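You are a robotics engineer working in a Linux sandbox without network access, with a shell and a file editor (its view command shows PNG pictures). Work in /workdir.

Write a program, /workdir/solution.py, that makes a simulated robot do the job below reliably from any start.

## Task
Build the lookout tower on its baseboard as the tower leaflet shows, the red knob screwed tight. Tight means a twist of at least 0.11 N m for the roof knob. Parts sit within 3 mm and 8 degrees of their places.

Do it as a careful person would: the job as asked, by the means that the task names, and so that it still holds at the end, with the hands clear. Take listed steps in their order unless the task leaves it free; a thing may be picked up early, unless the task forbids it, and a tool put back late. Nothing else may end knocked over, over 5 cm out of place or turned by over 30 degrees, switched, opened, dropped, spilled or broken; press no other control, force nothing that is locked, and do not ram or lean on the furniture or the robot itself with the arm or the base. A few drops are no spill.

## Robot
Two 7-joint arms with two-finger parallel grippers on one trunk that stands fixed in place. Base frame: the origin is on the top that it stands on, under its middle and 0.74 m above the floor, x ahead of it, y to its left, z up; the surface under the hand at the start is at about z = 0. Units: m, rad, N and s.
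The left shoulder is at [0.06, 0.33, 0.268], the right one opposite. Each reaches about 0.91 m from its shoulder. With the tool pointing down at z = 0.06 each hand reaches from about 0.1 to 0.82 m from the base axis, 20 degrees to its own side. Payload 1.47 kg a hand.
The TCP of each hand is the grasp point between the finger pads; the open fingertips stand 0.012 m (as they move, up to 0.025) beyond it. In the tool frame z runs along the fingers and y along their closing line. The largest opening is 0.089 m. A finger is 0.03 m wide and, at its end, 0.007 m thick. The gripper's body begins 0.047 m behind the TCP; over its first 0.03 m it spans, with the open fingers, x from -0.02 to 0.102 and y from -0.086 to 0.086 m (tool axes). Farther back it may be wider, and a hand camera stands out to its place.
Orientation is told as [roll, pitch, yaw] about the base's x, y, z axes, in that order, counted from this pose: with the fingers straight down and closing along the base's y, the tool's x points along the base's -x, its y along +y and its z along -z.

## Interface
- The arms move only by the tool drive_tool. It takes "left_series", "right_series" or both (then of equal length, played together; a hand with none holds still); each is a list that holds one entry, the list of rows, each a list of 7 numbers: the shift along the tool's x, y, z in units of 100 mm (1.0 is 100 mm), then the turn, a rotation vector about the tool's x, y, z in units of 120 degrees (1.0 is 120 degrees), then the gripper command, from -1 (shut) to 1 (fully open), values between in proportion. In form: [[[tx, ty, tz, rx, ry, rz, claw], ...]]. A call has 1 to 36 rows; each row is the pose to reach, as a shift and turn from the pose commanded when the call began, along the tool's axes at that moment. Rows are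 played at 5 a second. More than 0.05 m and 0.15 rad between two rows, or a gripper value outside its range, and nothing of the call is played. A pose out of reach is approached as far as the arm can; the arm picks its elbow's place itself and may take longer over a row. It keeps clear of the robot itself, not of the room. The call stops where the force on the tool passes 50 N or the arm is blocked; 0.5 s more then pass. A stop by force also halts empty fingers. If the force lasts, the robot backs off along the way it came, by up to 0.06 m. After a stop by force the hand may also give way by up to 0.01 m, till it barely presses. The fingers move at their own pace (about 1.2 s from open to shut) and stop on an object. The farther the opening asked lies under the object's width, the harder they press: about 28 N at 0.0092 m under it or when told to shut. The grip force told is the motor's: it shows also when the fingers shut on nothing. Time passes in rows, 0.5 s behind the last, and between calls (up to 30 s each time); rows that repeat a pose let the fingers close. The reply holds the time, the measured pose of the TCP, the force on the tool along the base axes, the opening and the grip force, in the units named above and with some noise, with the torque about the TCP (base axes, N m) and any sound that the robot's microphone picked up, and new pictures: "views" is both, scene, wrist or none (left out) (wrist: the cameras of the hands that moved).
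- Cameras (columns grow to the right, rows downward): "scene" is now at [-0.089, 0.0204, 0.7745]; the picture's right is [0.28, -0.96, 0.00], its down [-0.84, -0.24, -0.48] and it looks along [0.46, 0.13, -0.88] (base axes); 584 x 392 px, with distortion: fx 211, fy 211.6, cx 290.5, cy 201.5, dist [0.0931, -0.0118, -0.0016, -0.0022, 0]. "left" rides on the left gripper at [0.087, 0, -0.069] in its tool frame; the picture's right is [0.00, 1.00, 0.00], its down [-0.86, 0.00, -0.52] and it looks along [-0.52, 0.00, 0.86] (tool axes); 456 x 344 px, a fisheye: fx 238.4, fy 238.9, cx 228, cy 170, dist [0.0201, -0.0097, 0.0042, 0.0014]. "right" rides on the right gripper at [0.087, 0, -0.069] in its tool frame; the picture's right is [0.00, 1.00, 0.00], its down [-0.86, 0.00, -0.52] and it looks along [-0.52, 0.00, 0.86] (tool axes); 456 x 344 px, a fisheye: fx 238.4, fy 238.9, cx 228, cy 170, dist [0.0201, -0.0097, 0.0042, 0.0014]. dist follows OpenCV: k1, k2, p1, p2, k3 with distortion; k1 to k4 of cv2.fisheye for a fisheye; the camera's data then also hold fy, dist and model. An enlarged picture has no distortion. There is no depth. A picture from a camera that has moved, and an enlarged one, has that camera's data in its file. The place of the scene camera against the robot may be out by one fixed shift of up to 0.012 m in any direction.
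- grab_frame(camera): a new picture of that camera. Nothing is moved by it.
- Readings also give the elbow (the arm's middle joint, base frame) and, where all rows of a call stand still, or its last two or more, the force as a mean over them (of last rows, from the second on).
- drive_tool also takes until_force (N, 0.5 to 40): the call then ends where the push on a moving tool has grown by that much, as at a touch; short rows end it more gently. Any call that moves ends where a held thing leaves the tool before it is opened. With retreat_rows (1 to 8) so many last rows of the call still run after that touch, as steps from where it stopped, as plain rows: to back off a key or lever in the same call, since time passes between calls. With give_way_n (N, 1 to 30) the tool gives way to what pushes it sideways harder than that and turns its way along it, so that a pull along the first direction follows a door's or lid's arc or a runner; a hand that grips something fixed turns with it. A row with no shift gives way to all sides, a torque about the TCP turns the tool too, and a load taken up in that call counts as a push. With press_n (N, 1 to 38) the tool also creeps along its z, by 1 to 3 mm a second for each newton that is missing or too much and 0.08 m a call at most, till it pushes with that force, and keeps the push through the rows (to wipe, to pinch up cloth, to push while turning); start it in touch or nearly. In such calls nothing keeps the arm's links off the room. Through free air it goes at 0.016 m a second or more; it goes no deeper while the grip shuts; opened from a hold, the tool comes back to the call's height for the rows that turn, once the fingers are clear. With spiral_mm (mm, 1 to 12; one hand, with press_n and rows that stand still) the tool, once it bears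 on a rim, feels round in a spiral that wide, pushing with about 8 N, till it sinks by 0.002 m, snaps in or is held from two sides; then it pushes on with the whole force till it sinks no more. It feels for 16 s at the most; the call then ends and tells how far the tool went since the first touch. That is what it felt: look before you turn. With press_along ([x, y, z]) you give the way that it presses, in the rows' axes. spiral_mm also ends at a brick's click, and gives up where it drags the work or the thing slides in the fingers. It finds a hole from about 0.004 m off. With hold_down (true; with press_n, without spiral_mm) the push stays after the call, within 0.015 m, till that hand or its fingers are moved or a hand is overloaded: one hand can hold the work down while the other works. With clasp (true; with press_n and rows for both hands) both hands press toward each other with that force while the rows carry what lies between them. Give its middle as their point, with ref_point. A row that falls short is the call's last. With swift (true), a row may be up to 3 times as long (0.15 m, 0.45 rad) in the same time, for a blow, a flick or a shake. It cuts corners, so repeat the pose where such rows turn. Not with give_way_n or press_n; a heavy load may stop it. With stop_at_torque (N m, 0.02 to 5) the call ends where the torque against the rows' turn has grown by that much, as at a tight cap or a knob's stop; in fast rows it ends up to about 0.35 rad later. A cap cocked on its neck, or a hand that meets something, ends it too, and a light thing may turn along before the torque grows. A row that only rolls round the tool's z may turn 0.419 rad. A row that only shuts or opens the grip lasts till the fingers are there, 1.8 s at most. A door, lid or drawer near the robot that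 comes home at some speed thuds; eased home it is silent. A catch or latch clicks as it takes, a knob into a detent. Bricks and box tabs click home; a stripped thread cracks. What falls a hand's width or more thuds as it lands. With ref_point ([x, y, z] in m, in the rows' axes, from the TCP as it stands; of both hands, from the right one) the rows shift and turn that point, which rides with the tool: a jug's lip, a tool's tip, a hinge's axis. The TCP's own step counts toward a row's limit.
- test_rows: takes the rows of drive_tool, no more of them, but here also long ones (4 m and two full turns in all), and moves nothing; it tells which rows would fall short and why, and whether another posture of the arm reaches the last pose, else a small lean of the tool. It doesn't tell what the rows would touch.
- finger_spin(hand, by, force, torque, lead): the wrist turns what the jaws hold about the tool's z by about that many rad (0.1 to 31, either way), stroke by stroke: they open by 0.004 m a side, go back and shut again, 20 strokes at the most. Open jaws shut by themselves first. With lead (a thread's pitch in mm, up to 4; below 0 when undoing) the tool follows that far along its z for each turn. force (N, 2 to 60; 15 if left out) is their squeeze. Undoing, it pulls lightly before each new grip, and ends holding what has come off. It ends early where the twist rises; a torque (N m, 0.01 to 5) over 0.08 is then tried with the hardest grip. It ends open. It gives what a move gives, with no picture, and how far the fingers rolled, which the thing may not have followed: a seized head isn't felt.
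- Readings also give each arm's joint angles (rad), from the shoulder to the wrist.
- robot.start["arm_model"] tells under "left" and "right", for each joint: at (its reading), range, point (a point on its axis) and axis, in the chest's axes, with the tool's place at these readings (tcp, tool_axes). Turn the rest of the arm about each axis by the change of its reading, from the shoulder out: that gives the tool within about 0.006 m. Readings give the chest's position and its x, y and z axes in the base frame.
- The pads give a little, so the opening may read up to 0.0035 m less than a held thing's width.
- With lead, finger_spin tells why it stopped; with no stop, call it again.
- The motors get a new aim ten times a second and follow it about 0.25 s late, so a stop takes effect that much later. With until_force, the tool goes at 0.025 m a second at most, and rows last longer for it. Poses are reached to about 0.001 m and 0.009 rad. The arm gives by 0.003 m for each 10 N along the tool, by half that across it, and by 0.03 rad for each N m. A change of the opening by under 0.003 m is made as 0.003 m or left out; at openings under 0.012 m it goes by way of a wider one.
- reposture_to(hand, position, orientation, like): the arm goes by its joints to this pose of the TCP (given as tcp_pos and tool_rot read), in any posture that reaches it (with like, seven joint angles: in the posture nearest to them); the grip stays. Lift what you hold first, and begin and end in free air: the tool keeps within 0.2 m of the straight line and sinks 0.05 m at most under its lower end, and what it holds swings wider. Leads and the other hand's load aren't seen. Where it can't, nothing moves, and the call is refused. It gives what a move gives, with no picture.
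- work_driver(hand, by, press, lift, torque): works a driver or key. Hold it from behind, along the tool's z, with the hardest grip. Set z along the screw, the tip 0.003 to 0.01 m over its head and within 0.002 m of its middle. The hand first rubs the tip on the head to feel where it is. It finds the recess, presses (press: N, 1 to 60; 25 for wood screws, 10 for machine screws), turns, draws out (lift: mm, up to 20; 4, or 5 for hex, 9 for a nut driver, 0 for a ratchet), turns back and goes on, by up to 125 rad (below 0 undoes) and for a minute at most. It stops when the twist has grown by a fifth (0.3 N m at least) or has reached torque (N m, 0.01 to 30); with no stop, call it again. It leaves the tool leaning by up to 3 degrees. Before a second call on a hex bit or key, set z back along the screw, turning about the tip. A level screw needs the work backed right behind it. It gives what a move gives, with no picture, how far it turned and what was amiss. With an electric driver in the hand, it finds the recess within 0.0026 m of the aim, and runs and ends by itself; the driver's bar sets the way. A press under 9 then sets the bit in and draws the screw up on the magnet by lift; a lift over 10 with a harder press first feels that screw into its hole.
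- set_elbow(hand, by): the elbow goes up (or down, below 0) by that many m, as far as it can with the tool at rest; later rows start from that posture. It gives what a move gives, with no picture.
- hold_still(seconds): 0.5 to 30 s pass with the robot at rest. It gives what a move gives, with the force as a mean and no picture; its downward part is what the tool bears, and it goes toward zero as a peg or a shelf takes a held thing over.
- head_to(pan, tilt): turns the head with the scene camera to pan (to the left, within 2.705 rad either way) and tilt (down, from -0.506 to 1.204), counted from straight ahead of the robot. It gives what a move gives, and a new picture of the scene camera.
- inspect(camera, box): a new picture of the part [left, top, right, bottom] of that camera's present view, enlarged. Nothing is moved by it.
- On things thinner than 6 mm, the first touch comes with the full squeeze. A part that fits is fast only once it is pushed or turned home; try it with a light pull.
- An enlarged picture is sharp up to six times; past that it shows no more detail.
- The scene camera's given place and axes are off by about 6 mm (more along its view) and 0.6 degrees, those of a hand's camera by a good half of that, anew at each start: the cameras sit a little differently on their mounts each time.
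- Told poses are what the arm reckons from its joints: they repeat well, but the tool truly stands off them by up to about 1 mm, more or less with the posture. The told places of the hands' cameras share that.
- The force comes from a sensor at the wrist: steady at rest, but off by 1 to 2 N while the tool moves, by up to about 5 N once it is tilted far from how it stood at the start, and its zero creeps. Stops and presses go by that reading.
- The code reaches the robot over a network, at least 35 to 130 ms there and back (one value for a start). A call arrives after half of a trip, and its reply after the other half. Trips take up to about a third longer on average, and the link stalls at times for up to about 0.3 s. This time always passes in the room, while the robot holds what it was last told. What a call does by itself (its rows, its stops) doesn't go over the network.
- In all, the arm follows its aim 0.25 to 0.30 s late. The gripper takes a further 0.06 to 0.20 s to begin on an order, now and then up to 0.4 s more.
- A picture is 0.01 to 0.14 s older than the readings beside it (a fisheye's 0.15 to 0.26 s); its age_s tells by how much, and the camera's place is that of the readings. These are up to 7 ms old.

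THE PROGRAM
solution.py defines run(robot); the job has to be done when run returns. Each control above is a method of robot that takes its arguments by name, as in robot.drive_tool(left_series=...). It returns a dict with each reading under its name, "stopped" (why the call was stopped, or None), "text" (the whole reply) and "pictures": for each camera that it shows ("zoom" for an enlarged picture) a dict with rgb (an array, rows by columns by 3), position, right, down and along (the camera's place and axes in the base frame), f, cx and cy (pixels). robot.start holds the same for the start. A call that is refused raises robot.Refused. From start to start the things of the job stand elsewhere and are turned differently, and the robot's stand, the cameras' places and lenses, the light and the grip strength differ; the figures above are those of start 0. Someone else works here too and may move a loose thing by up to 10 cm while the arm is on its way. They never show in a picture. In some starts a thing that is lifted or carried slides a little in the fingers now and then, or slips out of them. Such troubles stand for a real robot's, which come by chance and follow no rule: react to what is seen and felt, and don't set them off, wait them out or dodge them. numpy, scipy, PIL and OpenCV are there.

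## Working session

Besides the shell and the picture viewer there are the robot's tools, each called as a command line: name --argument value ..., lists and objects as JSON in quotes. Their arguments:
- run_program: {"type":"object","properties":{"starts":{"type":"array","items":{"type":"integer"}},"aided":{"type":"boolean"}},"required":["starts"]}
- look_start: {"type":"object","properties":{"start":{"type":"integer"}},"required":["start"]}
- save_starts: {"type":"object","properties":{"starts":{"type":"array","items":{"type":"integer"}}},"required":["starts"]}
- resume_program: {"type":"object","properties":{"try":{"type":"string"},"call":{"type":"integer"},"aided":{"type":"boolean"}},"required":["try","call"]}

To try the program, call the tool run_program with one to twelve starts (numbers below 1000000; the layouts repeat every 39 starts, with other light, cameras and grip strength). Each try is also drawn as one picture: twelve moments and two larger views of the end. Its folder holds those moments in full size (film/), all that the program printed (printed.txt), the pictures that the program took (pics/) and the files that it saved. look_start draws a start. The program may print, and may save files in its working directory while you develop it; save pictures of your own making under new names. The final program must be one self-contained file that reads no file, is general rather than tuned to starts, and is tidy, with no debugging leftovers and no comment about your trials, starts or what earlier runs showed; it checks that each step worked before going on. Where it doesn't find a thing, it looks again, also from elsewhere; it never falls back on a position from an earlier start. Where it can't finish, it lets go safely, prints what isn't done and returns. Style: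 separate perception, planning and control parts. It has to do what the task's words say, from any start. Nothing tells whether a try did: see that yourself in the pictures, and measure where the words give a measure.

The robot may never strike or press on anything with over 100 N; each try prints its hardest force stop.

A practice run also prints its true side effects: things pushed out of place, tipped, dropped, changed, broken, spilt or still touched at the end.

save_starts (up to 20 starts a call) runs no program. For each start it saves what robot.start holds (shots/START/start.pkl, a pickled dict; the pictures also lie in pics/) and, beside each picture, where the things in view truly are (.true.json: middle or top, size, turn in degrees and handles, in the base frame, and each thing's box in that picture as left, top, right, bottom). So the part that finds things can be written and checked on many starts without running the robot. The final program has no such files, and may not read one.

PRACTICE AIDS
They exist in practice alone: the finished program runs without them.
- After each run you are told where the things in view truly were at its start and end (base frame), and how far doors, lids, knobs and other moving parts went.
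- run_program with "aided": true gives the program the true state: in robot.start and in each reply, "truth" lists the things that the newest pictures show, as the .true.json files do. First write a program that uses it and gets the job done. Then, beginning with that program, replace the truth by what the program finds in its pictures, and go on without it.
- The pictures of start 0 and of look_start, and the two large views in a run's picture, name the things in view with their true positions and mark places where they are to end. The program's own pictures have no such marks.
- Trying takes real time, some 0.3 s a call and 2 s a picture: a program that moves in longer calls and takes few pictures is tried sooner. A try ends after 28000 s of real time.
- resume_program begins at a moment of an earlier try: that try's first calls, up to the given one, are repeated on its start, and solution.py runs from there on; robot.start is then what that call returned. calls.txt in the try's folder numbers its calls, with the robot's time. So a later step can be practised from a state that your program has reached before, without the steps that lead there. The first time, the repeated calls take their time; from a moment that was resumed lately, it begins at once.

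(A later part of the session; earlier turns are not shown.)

```bash
cd /workdir; cat dev/p00_head.py dev/p10_shape.py
```

```text
"""Builds the toy lookout tower: legs, brace frame, platform, room, roof, knob, ladder.

The file has five parts: geometry helpers, models of the parts, perception, planning, control,
and at the end the job itself, step by step.
"""
import collections
import copy
import functools
import heapq
import itertools

import cv2
import numpy as np
from scipy import ndimage
from scipy.spatial.transform import Rotation


# ======================================================================================
# Geometry
# ======================================================================================

MM = 0.001
EX, EY, EZ = np.eye(3)
TOOL_DOWN = np.diag([-1.0, 1.0, -1.0])


def unit(v):
    v = np.asarray(v, float)
    return v / np.maximum(np.linalg.norm(v, axis=-1, keepdims=True), 1e-12)


def wrap(angle, period=2 * np.pi):
    return (angle + period / 2) % period - period / 2


def turn(vector):
    """Rotation matrix of a rotation vector."""
    return cv2.Rodrigues(np.asarray(vector, float).reshape(3, 1))[0]


def turn_vector(matrix):
    return Rotation.from_matrix(matrix[:3, :3]).as_rotvec()


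def roll_pitch_yaw(matrix):
    yaw = np.arctan2(matrix[1, 0], matrix[0, 0])
    rest = turn(-EZ * yaw) @ matrix
    return [float(angle) for angle in (np.arctan2(-rest[1, 2], rest[1, 1]), np.arctan2(-rest[2, 0], rest[0, 0]), yaw)]


def turn_onto(a, b):
    """The smallest rotation that takes direction a to direction b."""
    a, b = unit(a), unit(b)
    axis = np.cross(a, b)
    if np.linalg.norm(axis) < 1e-9:
        return np.eye(3) if a @ b > 0 else turn(np.pi * unit(np.cross(a, [0.6, 0.48, 0.64])))
    return turn(unit(axis) * np.arctan2(np.linalg.norm(axis), a @ b))


def pose(position=(0, 0, 0), axes=None):
    matrix = np.eye(4)
    matrix[:3, 3] = position
    if axes is not None:
        matrix[:3, :3] = axes
    return matrix


def yawed(position, yaw):
    return pose(position, turn(EZ * yaw))


def inverse(matrix):
    return np.linalg.inv(matrix)


def apply(matrix, points):
    return np.asarray(points, float) @ matrix[:3, :3].T + matrix[:3, 3]


def shifted(matrix, shift):
    return pose(matrix[:3, 3] + shift, matrix[:3, :3])


def yaw_of(matrix):
    """Turn about the vertical, whatever the tilt."""
    level = turn_onto(matrix[:3, 2], EZ) @ matrix[:3, :3]
    return np.arctan2(level[1, 0], level[0, 0])


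def angle_between(a, b):
    return float(np.arccos(np.clip(unit(a) @ unit(b), -1, 1)))


def tilt_of(matrix):
    return angle_between(matrix[:3, 2], EZ)


def heading(angle):
    return np.array([np.cos(angle), np.sin(angle), 0.0])


def blend(a, b, share):
    """The pose that share of the way from a to b."""
    rotation = a[:3, :3] @ turn(turn_vector(a[:3, :3].T @ b[:3, :3]) * share)
    return pose(a[:3, 3] + (b[:3, 3] - a[:3, 3]) * share, rotation)


def apart(a, b):
    """Distance and angle between two poses."""
    return (float(np.linalg.norm(a[:3, 3] - b[:3, 3])),
            float(np.linalg.norm(turn_vector(a[:3, :3].T @ b[:3, :3]))))


# ======================================================================================
# Models of the parts, the arms and the table
# ======================================================================================

class Shape:
    """A rigid thing as convex solids and the edges that a camera sees on it.

    The builders take millimetres; everything stored is in metres.
    """

    def __init__(self, spacing=3.0):
        self.spacing = spacing
        self.solids = []
        self.pieces = []
        self.points = np.zeros((0, 3))
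        self.tangents = np.zeros((0, 3))
        self.round_points = np.zeros((0, 3))
        self.round_axes = np.zeros((0, 3))
        self.round_sizes = np.zeros((0, 2))

    def _shares(self, length):
        count = max(1, int(round(length / self.spacing)))
        return (np.arange(count) + 0.5) / count

    def _add_edge(self, points, tangents):
        self.points = np.vstack([self.points, points * MM])
        self.tangents = np.vstack([self.tangents, np.broadcast_to(tangents, points.shape)])

    def _add_round(self, centres, axis, radii, slopes):
        sizes = np.column_stack([np.broadcast_to(values, len(centres)) for values in (radii * MM, slopes)])
        self.round_points = np.vstack([self.round_points, centres * MM])
        self.round_axes = np.vstack([self.round_axes, np.broadcast_to(axis, centres.shape)])
        self.round_sizes = np.vstack([self.round_sizes, sizes])

    def _add_solid(self, low, high):
        """The convex solid between two matching polygons."""
        after = np.roll(low, -1, axis=0)
        normals = unit(np.cross(after - low, high - low))
        cap = unit(np.cross(low[1] - low[0], low[2] - low[1]))
        normals = np.vstack([normals, -cap, cap])
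        offsets = np.einsum('ij,ij->i', normals, np.vstack([low, low[0], high[0]])) * MM
        self.solids.append((normals, offsets))
        self.pieces.append(np.vstack([low, high]) * MM)

    def line(self, a, b):
        a, b = np.asarray(a, float), np.asarray(b, float)
        self._add_edge(a + np.outer(self._shares(np.linalg.norm(b - a)), b - a), unit(b - a))
        return self

    def outline(self, corners):
        for a, b in zip(corners, np.roll(corners, -1, axis=0)):
            self.line(a, b)
        return self

    def circle(self, centre, radius, axis=EZ):
        count = max(12, int(2 * np.pi * radius / self.spacing * 1.5))
        angles = np.arange(count) * 2 * np.pi / count
        frame = turn_onto(EZ, axis)
        out = np.stack([np.cos(angles), np.sin(angles), 0 * angles], 1) @ frame.T
        self._add_edge(np.asarray(centre) + radius * out, np.cross(axis, out))
        return self

    @staticmethod
    def rectangle(half, z, centre=(0, 0)):
        signs = np.array([[-1, -1], [1, -1], [1, 1], [-1, 1]])
        return np.column_stack([signs * np.asarray(half) + centre, np.full(4, float(z))])

    def block(self, half, z0, z1, centre=(0, 0), top_half=None, edges='low high side'):
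        low = self.rectangle(half, z0, centre)
        high = self.rectangle(half if top_half is None else top_half, z1, centre)
        self._add_solid(low, high)
        if 'low' in edges:
            self.outline(low)
        if 'high' in edges:
            self.outline(high)
        if 'side' in edges:
            for a, b in zip(low, high):
                self.line(a, b)
        return self

    def rod(self, a, b, radius, end_radius=None, edges='low high side'):
        a, b = np.asarray(a, float), np.asarray(b, float)
        end_radius = radius if end_radius is None else end_radius
        axis, length = unit(b - a), np.linalg.norm(b - a)
        angles = np.arange(12) * np.pi / 6
        out = np.stack([np.cos(angles), np.sin(angles), 0 * angles], 1) @ turn_onto(EZ, axis).T
        self._add_solid(a + radius * out, b + end_radius * out)
        if 'low' in edges:
            self.circle(a, radius, axis)
        if 'high' in edges:
            self.circle(b, end_radius, axis)
        if 'side' in edges:
            shares = self._shares(length)
            self._add_round(a + np.outer(shares, b - a), axis, radius + (end_radius - radius) * shares, (end_radius - radius) / length)
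        return self

    def turned(self, profile):
        """A body turned about z from pairs of height and radius; its rounded bulges show only in outline."""
        slants = [np.arctan2(r1 - r0, z1 - z0) for (z0, r0), (z1, r1) in itertools.pairwise(profile)]
        for (z0, r0), (z1, r1) in itertools.pairwise(profile):
            self.rod((0, 0, z0), (0, 0, z1), r0, r1, edges='side')
        for (z, radius), below, above in zip(profile[1:], slants, slants[1:]):
            slopes = np.tan(np.arange(above, below, 0.05))
            self._add_round(np.tile(z * EZ, (len(slopes), 1)), EZ, radius, slopes)
        return self

    def add(self, other, place):
        """Takes over another shape that stands at place (in metres) in this one."""
        rotation = place[:3, :3]
        for normals, offsets in other.solids:
            self.solids.append((normals @ rotation.T, offsets + normals @ rotation.T @ place[:3, 3]))
        self.pieces += [apply(place, piece) for piece in other.pieces]
        self.points = np.vstack([self.points, apply(place, other.points)])
        self.tangents = np.vstack([self.tangents, other.tangents @ rotation.T])
        self.round_points = np.vstack([self.round_points, apply(place, other.round_points)])
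        self.round_axes = np.vstack([self.round_axes, other.round_axes @ rotation.T])
        self.round_sizes = np.vstack([self.round_sizes, other.round_sizes])
        return self

    def corners(self):
        return np.vstack(self.pieces)

    def bounds(self):
        return np.array([self.corners.min(0), self.corners.max(0)])

    @property
    def middle(self):
        return self.bounds.mean(0)

    @property
    def radius(self):
        return float(np.linalg.norm(self.corners - self.middle, axis=1).max())

    def skin(self):
        """Points about 6 mm apart on the edges and round faces."""
        rings = [self.round_points + self.round_sizes[:, :1] * unit(np.cross(self.round_axes, direction))
                 for direction in unit([[1, 0.1, 0.2], [0.1, 1, 0.2], [-1, -0.1, -0.2], [-0.1, -1, -0.2]])]
        points = np.vstack([self.corners, self.points, *rings])
        return points[np.unique(np.round(points / (6 * MM)), axis=0, return_index=True)[1]]

    def _contours(self, eye):
        """Where the round pieces end as seen from eye."""
        axes, (radii, slopes) = self.round_axes, self.round_sizes.T
        to_eye = eye - self.round_points
        along = np.einsum('ij,ij->i', to_eye, axes)
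        across = to_eye - along[:, None] * axes
        cosine = (radii + slopes * along) / np.maximum(np.linalg.norm(across, axis=1), 1e-9)
        real = np.abs(cosine) < 0.98
        front = unit(across) * cosine[:, None]
        side = np.cross(axes, unit(across)) * np.sqrt(np.maximum(1 - cosine ** 2, 0))[:, None]
        outs = (front + side, front - side)
        points = [(self.round_points + radii[:, None] * out)[real] for out in outs]
        tangents = [unit(axes + slopes[:, None] * out)[real] for out in outs]
        return np.vstack(points), np.vstack(tangents)

    def hides(self, eye, points, margin=-0.15 * MM):
        """Which of the points lie behind or inside the solids as seen from eye."""
        hidden = np.zeros(len(points), bool)
        rays = points - eye
        for normals, offsets in self.solids:
            room = offsets + margin - normals @ eye
            rate = rays @ normals.T
            rate[np.abs(rate) < 1e-12] = 1e-12
            reach = room / rate
            enter = np.where(rate < 0, reach, 0).max(1)
            leave = np.where(rate > 0, reach, 1).min(1)
            hidden |= np.maximum(enter, 0) < np.minimum(leave, 1)
        return hidden

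    def edges_from(self, eye):
        """Points and tangents of the edges that can be seen from eye."""
        points, tangents = self._contours(eye)
        points, tangents = np.vstack([self.points, points]), np.vstack([self.tangents, tangents])
        seen = ~self.hides(eye, points)
        seen &= np.linalg.norm(np.cross(unit(points - eye), tangents), axis=1) > 0.12
        return points[seen], tangents[seen]

    def aspects(self):
        """Directions all round, and for each a fixed number of edge points and tangents seen from there."""
        ranks = np.arange(120)
        heights = 1 - (2 * ranks + 1) / len(ranks)
        directions = np.array([np.sqrt(1 - z * z) * heading(2.39996 * k) + z * EZ for k, z in zip(ranks, heights)])
        points, tangents = np.zeros((2, len(ranks), 44, 3))
        for k, direction in enumerate(directions):
            seen, along = self.edges_from(self.middle + 0.4 * direction)
            if len(seen):
                chosen = np.linspace(0, len(seen) - 1, points.shape[1]).astype(int)
                points[k], tangents[k] = seen[chosen] - self.middle, along[chosen]
        return directions, points, tangents

    def distance(self, points):
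        """A lower bound of each point's distance from the solids."""
        return np.min([(points @ normals.T - offsets).max(1) for normals, offsets in self.solids], 0)
```

```bash
cd /workdir; cat dev/p15_parts.py dev/p16_arm.py
```

```text
QUADRANTS = ((-1, -1), (1, -1), (1, 1), (-1, 1))
LEG_SPREAD = 36
TOWER_AXIS = 15
BOARD_TOP = 21.5
LEG_SHOULDER = 48
LEG_TOP = 105
DECK = 12
ROOM_HEIGHT = 44
ROOF_HEIGHT = 36
SCREW_TOP = 104.5
PARTS_BOARD_TOP = 9
MAX_OPENING = 0.089
CAMERA_IN_TOOL = np.array([0.087, 0.0, -0.069])


def fingertip(width):
    """How far the fingertips stand beyond the TCP; the fingers swing forward as they shut."""
    return np.sqrt(0.055 ** 2 - (width / 2 - 0.009) ** 2) - 0.030


def finger_knee(width):
    """Where the finger's linkage stands out farthest, sideways and along the tool, in mm."""
    return np.interp(width, [0.014, 0.04, 0.089], [51, 61, 79]), np.interp(width, [0.014, 0.04, 0.089], [-44, -51, -70])


@functools.lru_cache(maxsize=None)
def gripper_balls(width_mm):
    """Centres and radii of balls that fill the gripper at that opening, in the tool's frame."""
    half, tip = width_mm / 2, fingertip(width_mm * MM) / MM
    knee = np.array([0, *finger_knee(width_mm * MM)])
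    root = np.array([0, half + 10, tip - 45])
    finger = [(x, half + 3.5, tip - back, 3.5) for x in (-11.5, -4, 4, 11.5) for back in (3.5, 10, 17, 24, 31, 38)]
    finger += [(x, half + y, tip - 0.5, 0.5) for x in (-14.5, -7, 0, 7, 14.5) for y in (0.5, 6.5)]
    finger += [(x, half + 9.5, tip - back, 5) for x in (-7, 0, 7) for back in (12, 20, 28, 36)]
    finger += [(*(root + (knee - root) * share), 10) for share in (0, 0.25, 0.5, 0.75, 1)]
    finger += [(x, half + 6, tip - 48, 7) for x in (-9, 9)] + [(0, (knee[1] + 50) / 2, (knee[2] - 85) / 2, 11)]
    body = [(x, y, -53, 6) for x in (-14, 0, 14) for y in (-39, -26, -13, 0, 13, 26, 39)]
    body += [(0, y, -74, 27) for y in (-27, 0, 27)] + [(0, y, -102, 32) for y in (-22, 22)]
    body += [(0, y, -135, 38) for y in (-15, 15)] + [(88, 0, -80, 21), (58, 0, -102, 12), (0, -44, -166, 12), (0, 44, -166, 12)]
    body += [(-54, y, z, 4.5) for y in (-13, 0, 13) for z in (-87, -103, -119)] + [(-41, 0, -103, 16)]
    balls = np.array(finger + [(x, -y, z, r) for x, y, z, r in finger] + body) * MM
    return balls[:, :3], balls[:, 3]


@functools.lru_cache(maxsize=None)
def gripper_shape(width_mm):
    """What of the gripper its own camera can see."""
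    half, tip = width_mm / 2, fingertip(width_mm * MM) / MM
    knee_y, knee_z = finger_knee(width_mm * MM)
    shape = Shape().block((27, 55), -90, -45, edges='')
    for side in (-1, 1):
        shape.block((15.5, 3.5), tip - 45, tip, (0, side * (half + 3.5)), edges='')
        shape.block((13, 7), tip - 50, tip - 7, (0, side * (half + 7.5)), edges='')
        shape.rod((0, side * (half + 12), tip - 48), (0, side * knee_y, knee_z), 17, edges='')
        shape.rod((0, side * (half + 8), tip - 50), (0, side * 20, -76), 16, edges='')
    return shape


class Grasp:
    """The tool's pose in a part's frame, and the opening at which the pads touch."""

    def __init__(self, centre, width, lean=0.0, depth=18.0, aside=0.0, swing=0.0, cost=0.0, fits=False, roll=0.0):
        axes = turn(EZ * np.radians(swing)) @ turn(EX * np.radians(roll)) @ turn(EY * np.radians(lean)) @ TOOL_DOWN
        self.width = width * MM
        self.centre = np.asarray(centre, float) * MM
        self.tool = pose(self.centre + axes @ [-aside * MM, 0, depth * MM - fingertip(self.width)], axes)
        self.cost = cost
        self.fits = fits

    def as_held(self, in_tool):
        """The same grasp with the part at that pose in the tool's frame."""
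        grasp = copy.copy(self)
        grasp.tool = inverse(in_tool)
        return grasp


class Part:
    """A kind of part: its shape, its colour, how often it repeats about its axis, how to hold it.

    Grasps with `fits` are good for putting the part on the tower; the others only for turning it over.
    `stages` are the tilts in degrees at which it may be put down on the way to standing upright, the best first.
    It is looked for at the tilts `rests`, then at the tilts `leans`, then at the pairs of tilt and twist `twists`.
    """

    def __init__(self, name, shape, colour, symmetry, grasps=(), stages=(0,), rests=(0,), leans=(), twists=()):
        self.name, self.shape, self.colour, self.symmetry = name, shape, colour, symmetry
        self.grasps, self.stages = sorted(grasps, key=lambda grasp: grasp.cost), stages
        self.round = symmetry == 0
        self.stances = [[(tilt, 0) for tilt in rests], [(tilt, 0) for tilt in leans], list(twists)]
        if shape.radius < 0.03:
            self.stances = [sum(self.stances, [])]

    def attitudes(self, stance, tolerance):
        """Rotations all round in one stance, so close that the nearest puts no point farther off than tolerance."""
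        tilted = turn(EX * np.radians(stance[0])) @ turn(EZ * np.radians(stance[1]))
        reach = np.linalg.norm(((self.shape.corners - self.shape.middle) @ tilted.T)[:, :2], axis=1).max()
        period = 2 * np.pi if stance[0] % 180 else 2 * np.pi / (self.symmetry or 1e9)
        return np.array([turn(EZ * yaw) @ tilted for yaw in np.arange(0, period, min(2 * tolerance / reach, 0.26))])

    def mismatch(self, a, b):
        """How far the part's points lie apart between two poses, whichever like side is turned where."""
        if self.round:
            ends = self.shape.bounds * EZ
            return float(np.linalg.norm(apply(a, ends) - apply(b, ends), axis=1).max())
        corners = self.shape.corners
        return float(min(np.linalg.norm(apply(a @ same, corners) - apply(b, corners), axis=1).max() for same in self.turns))

    @property
    def turns(self):
        count = self.symmetry or 24
        return np.array([yawed((0, 0, 0), 2 * np.pi * k / count) for k in range(count)])

    def resting(self, spot, yaw, tilt):
        """Its pose with its middle over spot and its lowest point at spot's height."""
        axes = turn(EZ * yaw) @ turn(EX * np.radians(tilt))
        middle = axes @ self.shape.middle
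        return pose(np.asarray(spot) - [middle[0], middle[1], (self.shape.corners @ axes.T)[:, 2].min()], axes)


def make_baseboard():
    shape = Shape().block((74.45, 84.42), 0, 19.5, edges='high').block((74, 84), 19.5, BOARD_TOP - 0.8, top_half=(72, 82), edges='')
    for a, b in QUADRANTS:
        x, y = a * LEG_SPREAD, TOWER_AXIS + b * LEG_SPREAD
        shape.rod((x, y, BOARD_TOP), (x, y, 34.5), 3.85, edges='high side')
    for x in (-13, 13):
        shape.rod((x, -52.9, BOARD_TOP), (x, -52.9, 30.5), 3.7, edges='high side')
    return Part('baseboard', shape, 'grey', 1)


def make_leg():
    shape = Shape(2.5).rod((0, 0, 0), (0, 0, LEG_SHOULDER), 10)
    shape.rod((0, 0, LEG_SHOULDER), (0, 0, 104), 7, edges='side').rod((0, 0, 104), (0, 0, LEG_TOP), 7, 6.3, edges='high')
    shape.rod((0, 0, LEG_TOP), (0, 0, 113.5), 4, edges='high side').rod((0, 0, 113.5), (0, 0, 115), 4, 2.5, edges='')
    grasps = [Grasp((0, 0, 80), 14, lean, cost=cost, fits=True) for lean, cost in ((0, 0), (-15, 0.4), (15, 0.5), (-30, 1), (30, 1.4))]
    grasps += [Grasp((0, 0, 80), 14, lean, depth) for lean in (45, 60, 75, 90, -45) for depth in (3, 6, 14)]
    for height, slant, sign in itertools.product((0, 15, 30, 45, 68, 80, 92, 104), range(-45, 46, 15), (1, -1)):
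        sin, cos = abs(np.sin(np.radians(slant))), np.cos(np.radians(slant))
        thick = height < LEG_SHOULDER
        if thick or height > LEG_SHOULDER + 2 + (15 + 7 * sin) / cos:
            cost = 0.3 + abs(slant) / 40 + min(abs(height - 30), abs(height - 80)) / 25
            grasps.append(Grasp((0, 0, height), 20 if thick else 14, sign * (90 + slant), (7.5 - 15 * sin) / cos, cost=cost))
    return Part('leg', shape, 'brown', 0, grasps, (0, 90), (0, 90), (*range(8, 90, 8), 98))


def make_frame():
    shape = Shape()
    for k in range(4):
        shape.add(Shape().block((49, 12), 0, 10, (0, 37), edges=''), yawed((0, 0, 0), k * np.pi / 2))
    for half in (49, 25):
        low, high = Shape.rectangle((half, half), 0), Shape.rectangle((half, half), 10)
        shape.outline(low).outline(high)
    for a, b in QUADRANTS:
        shape.circle((a * LEG_SPREAD, b * LEG_SPREAD, 10), 7.6)
    grasps = [Grasp((0, 37, 5), 24, 0, depth, swing=swing, cost=cost, fits=True)
              for swing in (0, 180) for depth, cost in ((3.5, 0), (2.5, 0.3))]
    grasps += [Grasp((0, 37, 5), 24, lean, 3.5, swing=swing, cost=0.5) for swing in (0, 180) for lean in (-30, 30)]
    grasps += [Grasp((0, 40, 5), 10, 0, 8, swing=swing, cost=0.5, roll=roll) for swing, roll in ((0, -90), (180, 90))]
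    return Part('brace frame', shape, 'rust', 4, grasps, (0, 25, 50), (0,), range(8, 90, 8))


def make_platform():
    shape = Shape().block((55, 55), 0, DECK).block((5.76, 5.76), DECK, 91.5)
    shape.rod((0, 0, 91.5), (0, 0, 101), 4.6, edges='side').rod((0, 0, 101), (0, 0, SCREW_TOP), 4.6, 3.05, edges='high side')
    for a, b in QUADRANTS:
        shape.circle((a * LEG_SPREAD, b * LEG_SPREAD, DECK), 4.55)
    grasps = [Grasp((0, 0, 60), 11.5, lean, cost=abs(lean) / 30, fits=True) for lean in (0, 15, 30, -15)]
    grasps += [Grasp((0, 0, height), 11.5, lean, depth, cost=height / 200)
               for height in (62, 78) for lean in (45, 60, 75, 90, 105, 116, -45, -60, -75) for depth in (5, 12)]
    return Part('platform', shape, 'orange', 4, grasps, (0, 30, 116), (0, 116), (5, 10, 16, 22, 30, 110, 122))


def make_room():
    shape = Shape().block((28, 28), 0, ROOM_HEIGHT)
    shape.outline(Shape.rectangle((6.45, 6.45), ROOM_HEIGHT)).outline(Shape.rectangle((6.45, 6.45), 0))
    for k, side in itertools.product(range(4), (-1, 1)):
        window = np.array([[28, side * y, z] for y, z in ((3.3, 22), (20.8, 22), (20.8, 37), (3.3, 37))])
        shape.outline(window @ turn(EZ * k * np.pi / 2).T)
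    grasps = [Grasp((0, 0, 36), 56, 0, 7, fits=True)]
    grasps += [Grasp((0, 0, 30), 56, lean, 10, cost=lean / 30, fits=True) for lean in (30, 45)]
    grasps += [Grasp((0, 0, 22), 56, lean, 4) for lean in (45, 60, 75, 105, 120, 135, -30, -120, -150)]
    return Part('lookout room', shape, 'grey', 4, grasps, (0, 25, 90), (0, 90, 180), (12, 24, 78, 102, 168))


def make_roof():
    shape = Shape().block((42, 42), 0, 4, edges='low high').block((42, 42), 4, 22.2, top_half=(14, 14), edges='side')
    shape.block((14, 14), 22.2, ROOF_HEIGHT).outline(Shape.rectangle((6.33, 6.33), ROOF_HEIGHT))
    grasps = [Grasp((0, 0, 30), 28, 0, 6.5, fits=True), Grasp((0, 0, 31), 28, 15, 3.5, cost=0.7, fits=True)]
    for lean, x in ((30, 7), (45, 3), (45, -3), (60, -7)):
        cos, sin = np.cos(np.radians(lean)), np.sin(np.radians(lean))
        grasps += [Grasp((0, 0, 30), 28, sign * lean, 6.8 * cos - x * sin, sign * (x * cos + 6.8 * sin - 15), cost=1.0) for sign in (1, -1)]
    grasps += [Grasp((x, 0, 2), 84, lean, 7, cost=0.5) for x in (-20, 0, 20) for lean in range(-165, 181, 15) if abs(lean) > 40]
    return Part('roof', shape, 'green', 4, grasps, (0, 30, 55, 131), (0, 131, 180), (10, 20, 30, 45, 60, 120, 145, 165))


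def make_knob():
    shape = Shape(1.5).turned(((0, 10), (15, 10), (19, 13), (27, 13), (33, 6)))
    shape.circle((0, 0, 0), 10).circle((0, 0, 0), 4.9).circle((0, 0, 33), 6)
    grasps = [Grasp((0, 0, 23), 26, 0, 13, fits=True)]
    grasps += [Grasp((0, 0, 23), 26, lean, depth, aside, cost=(9 - depth) / 8 + abs(aside) / 30)
               for lean in (0, 15, 30, 40, 50, 60, 70, 80, 90, 105, 120, 135, 150, 165, 180, -30, -80, -105, -120, -135, -165)
               for depth in (9, 7.5, 6, 4.5) for aside in (-6, -3, 0, 3, 6)]
    for roll, width, y, z in ((35, 34.3, 1.5, 13.5), (60, 36.6, -2, 16.5), (90, 33, 0, 16.5)):
        grasps += [Grasp((0, sign * y, z), width, lean, 7.5, aside, cost=1.5 + abs(aside) / 20, roll=sign * roll)
                   for sign in (-1, 1) for lean in range(0, 360 if roll < 90 else 1, 20) for aside in (0, -7, 7)]
    return Part('knob', shape, 'red', 0, grasps, (0, 81, 110, 135), (0, 81, 180), (20, 40, 60, 100, 120, 140, 160))


def make_ladder():
    shape = Shape().block((24.9, 9), 0, 15.9)
    for x in (-17, 17):
        shape.block((2.9, 4.6), 15.9, 135.5, (x, 0), edges='high side')
    for z in np.arange(6) * 18.95 + 32.7:
        shape.rod((-14.1, 0, z), (14.1, 0, z), 2.45, edges='side')
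    grasps = [Grasp((0, 0, height), 40, lean, depth, aside, 90, cost, True) for lean, height, depth, aside, cost in (
        (0, 122, 10, -7, 0.3), (15, 130, 10, 0, 0.1), (-15, 130, 10, 0, 0.1), (30, 128, 9, 0, 0.0), (-30, 128, 9, 0, 0.2),
        (45, 127, 8, 0, 0.1), (60, 125, 7, 0, 0.3), (75, 100, 4.5, 0, 0.4), (90, 100, 8, 0, 0.5))]
    grasps += [Grasp((0, 0, height), 40, lean, depth, aside, 90, (12 - depth) / 20 + abs(aside) / 40 + (height < 90) / 5)
               for lean in range(-90, 91, 15) for height in (105, 70)
               for depth, aside in ((12, 0), (6, 0), (4, 0), (3, 10), (3, -10))]
    grasps += [Grasp((0, 0, 8), 50, lean, 3, swing=90, cost=0.6) for lean in (60, 75, 90, 105, -75, -90)]
    grasps += [Grasp((17, 0, height), 9, lean, 9, cost=0.6) for lean in (0, 30, 45, 60, 75, 90, -30, -45, -60) for height in (110, 75)]
    return Part('ladder', shape, 'pine', 2, grasps, (0, 92), (0, 92), (*range(6, 90, 6), 98),
                itertools.product((8, 16, 24, 34, 46, 60, 75, 92), range(30, 180, 30)))


def make_boards():
    plain = Shape(8).block((130, 140), 0, PARTS_BOARD_TOP, edges='high')
    trestle = Shape(8).add(plain, np.eye(4))
    for x in (-75, -25):
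        trestle.block((4, 60), PARTS_BOARD_TOP, 17, (x, 50), edges='')
    for x, y, top in [(x, -90, 24) for x in (-93, -31, 31, 93)] + [(x, 45.5, 20) for x in (65, 91)]:
        trestle.rod((x, y, PARTS_BOARD_TOP), (x, y, top), 4, edges='')
    return Part('lookout board', plain, 'wood', 2), Part('trestle board', trestle, 'wood', 1)


def make_leaflet():
    shape = Shape(8).block((96.5, 210), 0, 265, top_half=(2, 210), edges='')
    shape.outline(np.array([[-96.5, -210, 1], [-96.5, 210, 1], [-2, 210, 265], [-2, -210, 265]]))
    return Part('leaflet', shape, 'grey', 1)


BASEBOARD, LEG, FRAME, PLATFORM = make_baseboard(), make_leg(), make_frame(), make_platform()
ROOM, ROOF, KNOB, LADDER = make_room(), make_roof(), make_knob(), make_ladder()
LOOKOUT_BOARD, TRESTLE_BOARD = make_boards()
LEAFLET = make_leaflet()
KIT = (FRAME, PLATFORM, ROOF, ROOM, LEG, LEG, LEG, LEG, KNOB, LADDER)



class Arm:
    """Kinematics of one arm, for many postures at once."""

    REST = np.array([0.0, -0.4, 0.0, 2.2, 0.0, 1.25, 0.0])
    LIMIT_MARGIN = np.array([0.3, 0.3, 0.3, 0.12, 0.3, 0.3, 0.22])

    def __init__(self, model, chest):
        self.readings = np.array(model['at'])
        self.low, self.high = np.array(model['range']).T
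        self.points = apply(chest, model['point'])
        self.axes = unit(np.array(model['axis']) @ chest[:3, :3].T)
        axes = Rotation.from_matrix(np.array(model['tool_axes']).T).as_matrix()
        self.tool = chest @ pose(model['tcp'], axes)
        self.shoulder = self.points[0]
        self.crosses = np.array([np.cross(np.eye(3), axis) for axis in self.axes])

    def forward(self, joints):
        """Tool poses, joint points and joint axes."""
        change = np.atleast_2d(joints) - self.readings
        count = len(change)
        rotation, shift = np.tile(np.eye(3), (count, 1, 1)), np.zeros((count, 3))
        points, axes = np.zeros((count, 7, 3)), np.zeros((count, 7, 3))
        for k, cross in enumerate(self.crosses):
            points[:, k] = rotation @ self.points[k] + shift
            axes[:, k] = rotation @ self.axes[k]
            angle = change[:, k, None, None]
            rotation = rotation @ (np.eye(3) + np.sin(angle) * cross + (1 - np.cos(angle)) * (cross @ cross))
            shift = points[:, k] - rotation @ self.points[k]
        tools = np.tile(np.eye(4), (count, 1, 1))
        tools[:, :3, :3] = rotation @ self.tool[:3, :3]
        tools[:, :3, 3] = rotation @ self.tool[:3, 3] + shift
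        return tools, points, axes

    def seeds(self, targets, swivel):
        joints = np.tile(self.REST, (len(targets), 1))
        joints[:, 2] = swivel
        tools, _, _ = self.forward(joints)
        bearings = [np.arctan2(*(t[:, :3, 3] - 0.25 * t[:, :3, 2] - self.shoulder)[:, 1::-1].T)
                    for t in (targets, tools)]
        joints[:, 0] = wrap(bearings[0] - bearings[1]) * np.sign(self.axes[0, 2])
        return joints

    def solve(self, targets, swivel=0.0, seeds=None):
        """Joints for the targets with the third joint held, and which of them are within reach."""
        targets = np.asarray(targets).reshape(-1, 4, 4)
        joints = self.seeds(targets, swivel) if seeds is None else np.tile(seeds, (len(targets), 1)).astype(float)
        moving = [0, 1, 3, 4, 5]
        for _ in range(40):
            tools, points, axes = self.forward(joints)
            miss = np.hstack([targets[:, :3, 3] - tools[:, :3, 3],
                              0.3 * np.cross(tools[:, :3, 2], targets[:, :3, 2])])
            if np.abs(miss).max() < 2e-5:
                break
            sideways = axes - np.einsum('nkj,nj->nk', axes, tools[:, :3, 2])[..., None] * tools[:, None, :3, 2]
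            rates = np.concatenate([np.cross(axes, tools[:, None, :3, 3] - points), 0.3 * sideways], 2)[:, moving]
            step = np.linalg.solve(rates @ rates.transpose(0, 2, 1) + 2e-4 * np.eye(5), rates @ miss[..., None])[..., 0]
            joints[:, moving] += step / np.maximum(np.abs(step).max(1, keepdims=True) / 0.35, 1)
        now, wanted = tools[:, :3, 0], targets[:, :3, 0]
        roll = np.arctan2(np.einsum('nj,nj->n', np.cross(now, wanted), axes[:, 6]), np.einsum('nj,nj->n', now, wanted))
        joints[:, 6] = wrap(joints[:, 6] + roll) if seeds is None else joints[:, 6] + roll
        reached = (np.abs(miss).max(1) < 5e-4) & (np.einsum('nj,nj->n', tools[:, :3, 2], targets[:, :3, 2]) > 0)
        reached &= np.all((joints > self.low + self.LIMIT_MARGIN) & (joints < self.high - self.LIMIT_MARGIN), 1)
        return joints, reached

    def balls(self, joints):
        """Centres of balls along the links from the upper arm to the wrist, and their radii."""
        tools, points, axes = self.forward(joints)
        wrist, forearm = points[:, 4], axes[:, 4]
        bend = wrist + forearm * np.einsum('nj,nj->n', points[:, 3] - wrist, forearm)[:, None]
        flange = tools[:, :3, 3] - 0.16 * tools[:, :3, 2]
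        knuckle = tools[:, :3, 3] - 0.25 * tools[:, :3, 2]
        centres = [(points[:, 1] + points[:, 2]) / 2, points[:, 2], points[:, 3], bend,
                   0.7 * bend + 0.3 * wrist, 0.45 * bend + 0.55 * wrist, 0.2 * bend + 0.8 * wrist,
                   wrist, knuckle, (knuckle + flange) / 2, flange]
        return np.stack(centres, 1), np.array([90, 80, 110, 85, 65, 60, 65, 75, 60, 48, 45]) * MM

    def strain(self, joints):
        """A cost for postures near the joints' ends, with a straight or a twisted wrist, or stretched out."""
        room = np.minimum(joints - self.low, self.high - joints) - self.LIMIT_MARGIN
        return (2 * np.maximum(0.25 - room, 0).sum(1) + 2 * np.maximum(0.5 - np.abs(joints[:, 5]), 0)
                + 0.3 * np.maximum(np.abs(joints[:, 4]) - 1.2, 0) + 2 * np.maximum(0.8 - joints[:, 3], 0))

    @staticmethod
    def travel(a, b):
        return np.linalg.norm((np.asarray(b) - a) * [1, 1, 1, 1, 0.6, 0.6, 0.35], axis=-1)
```

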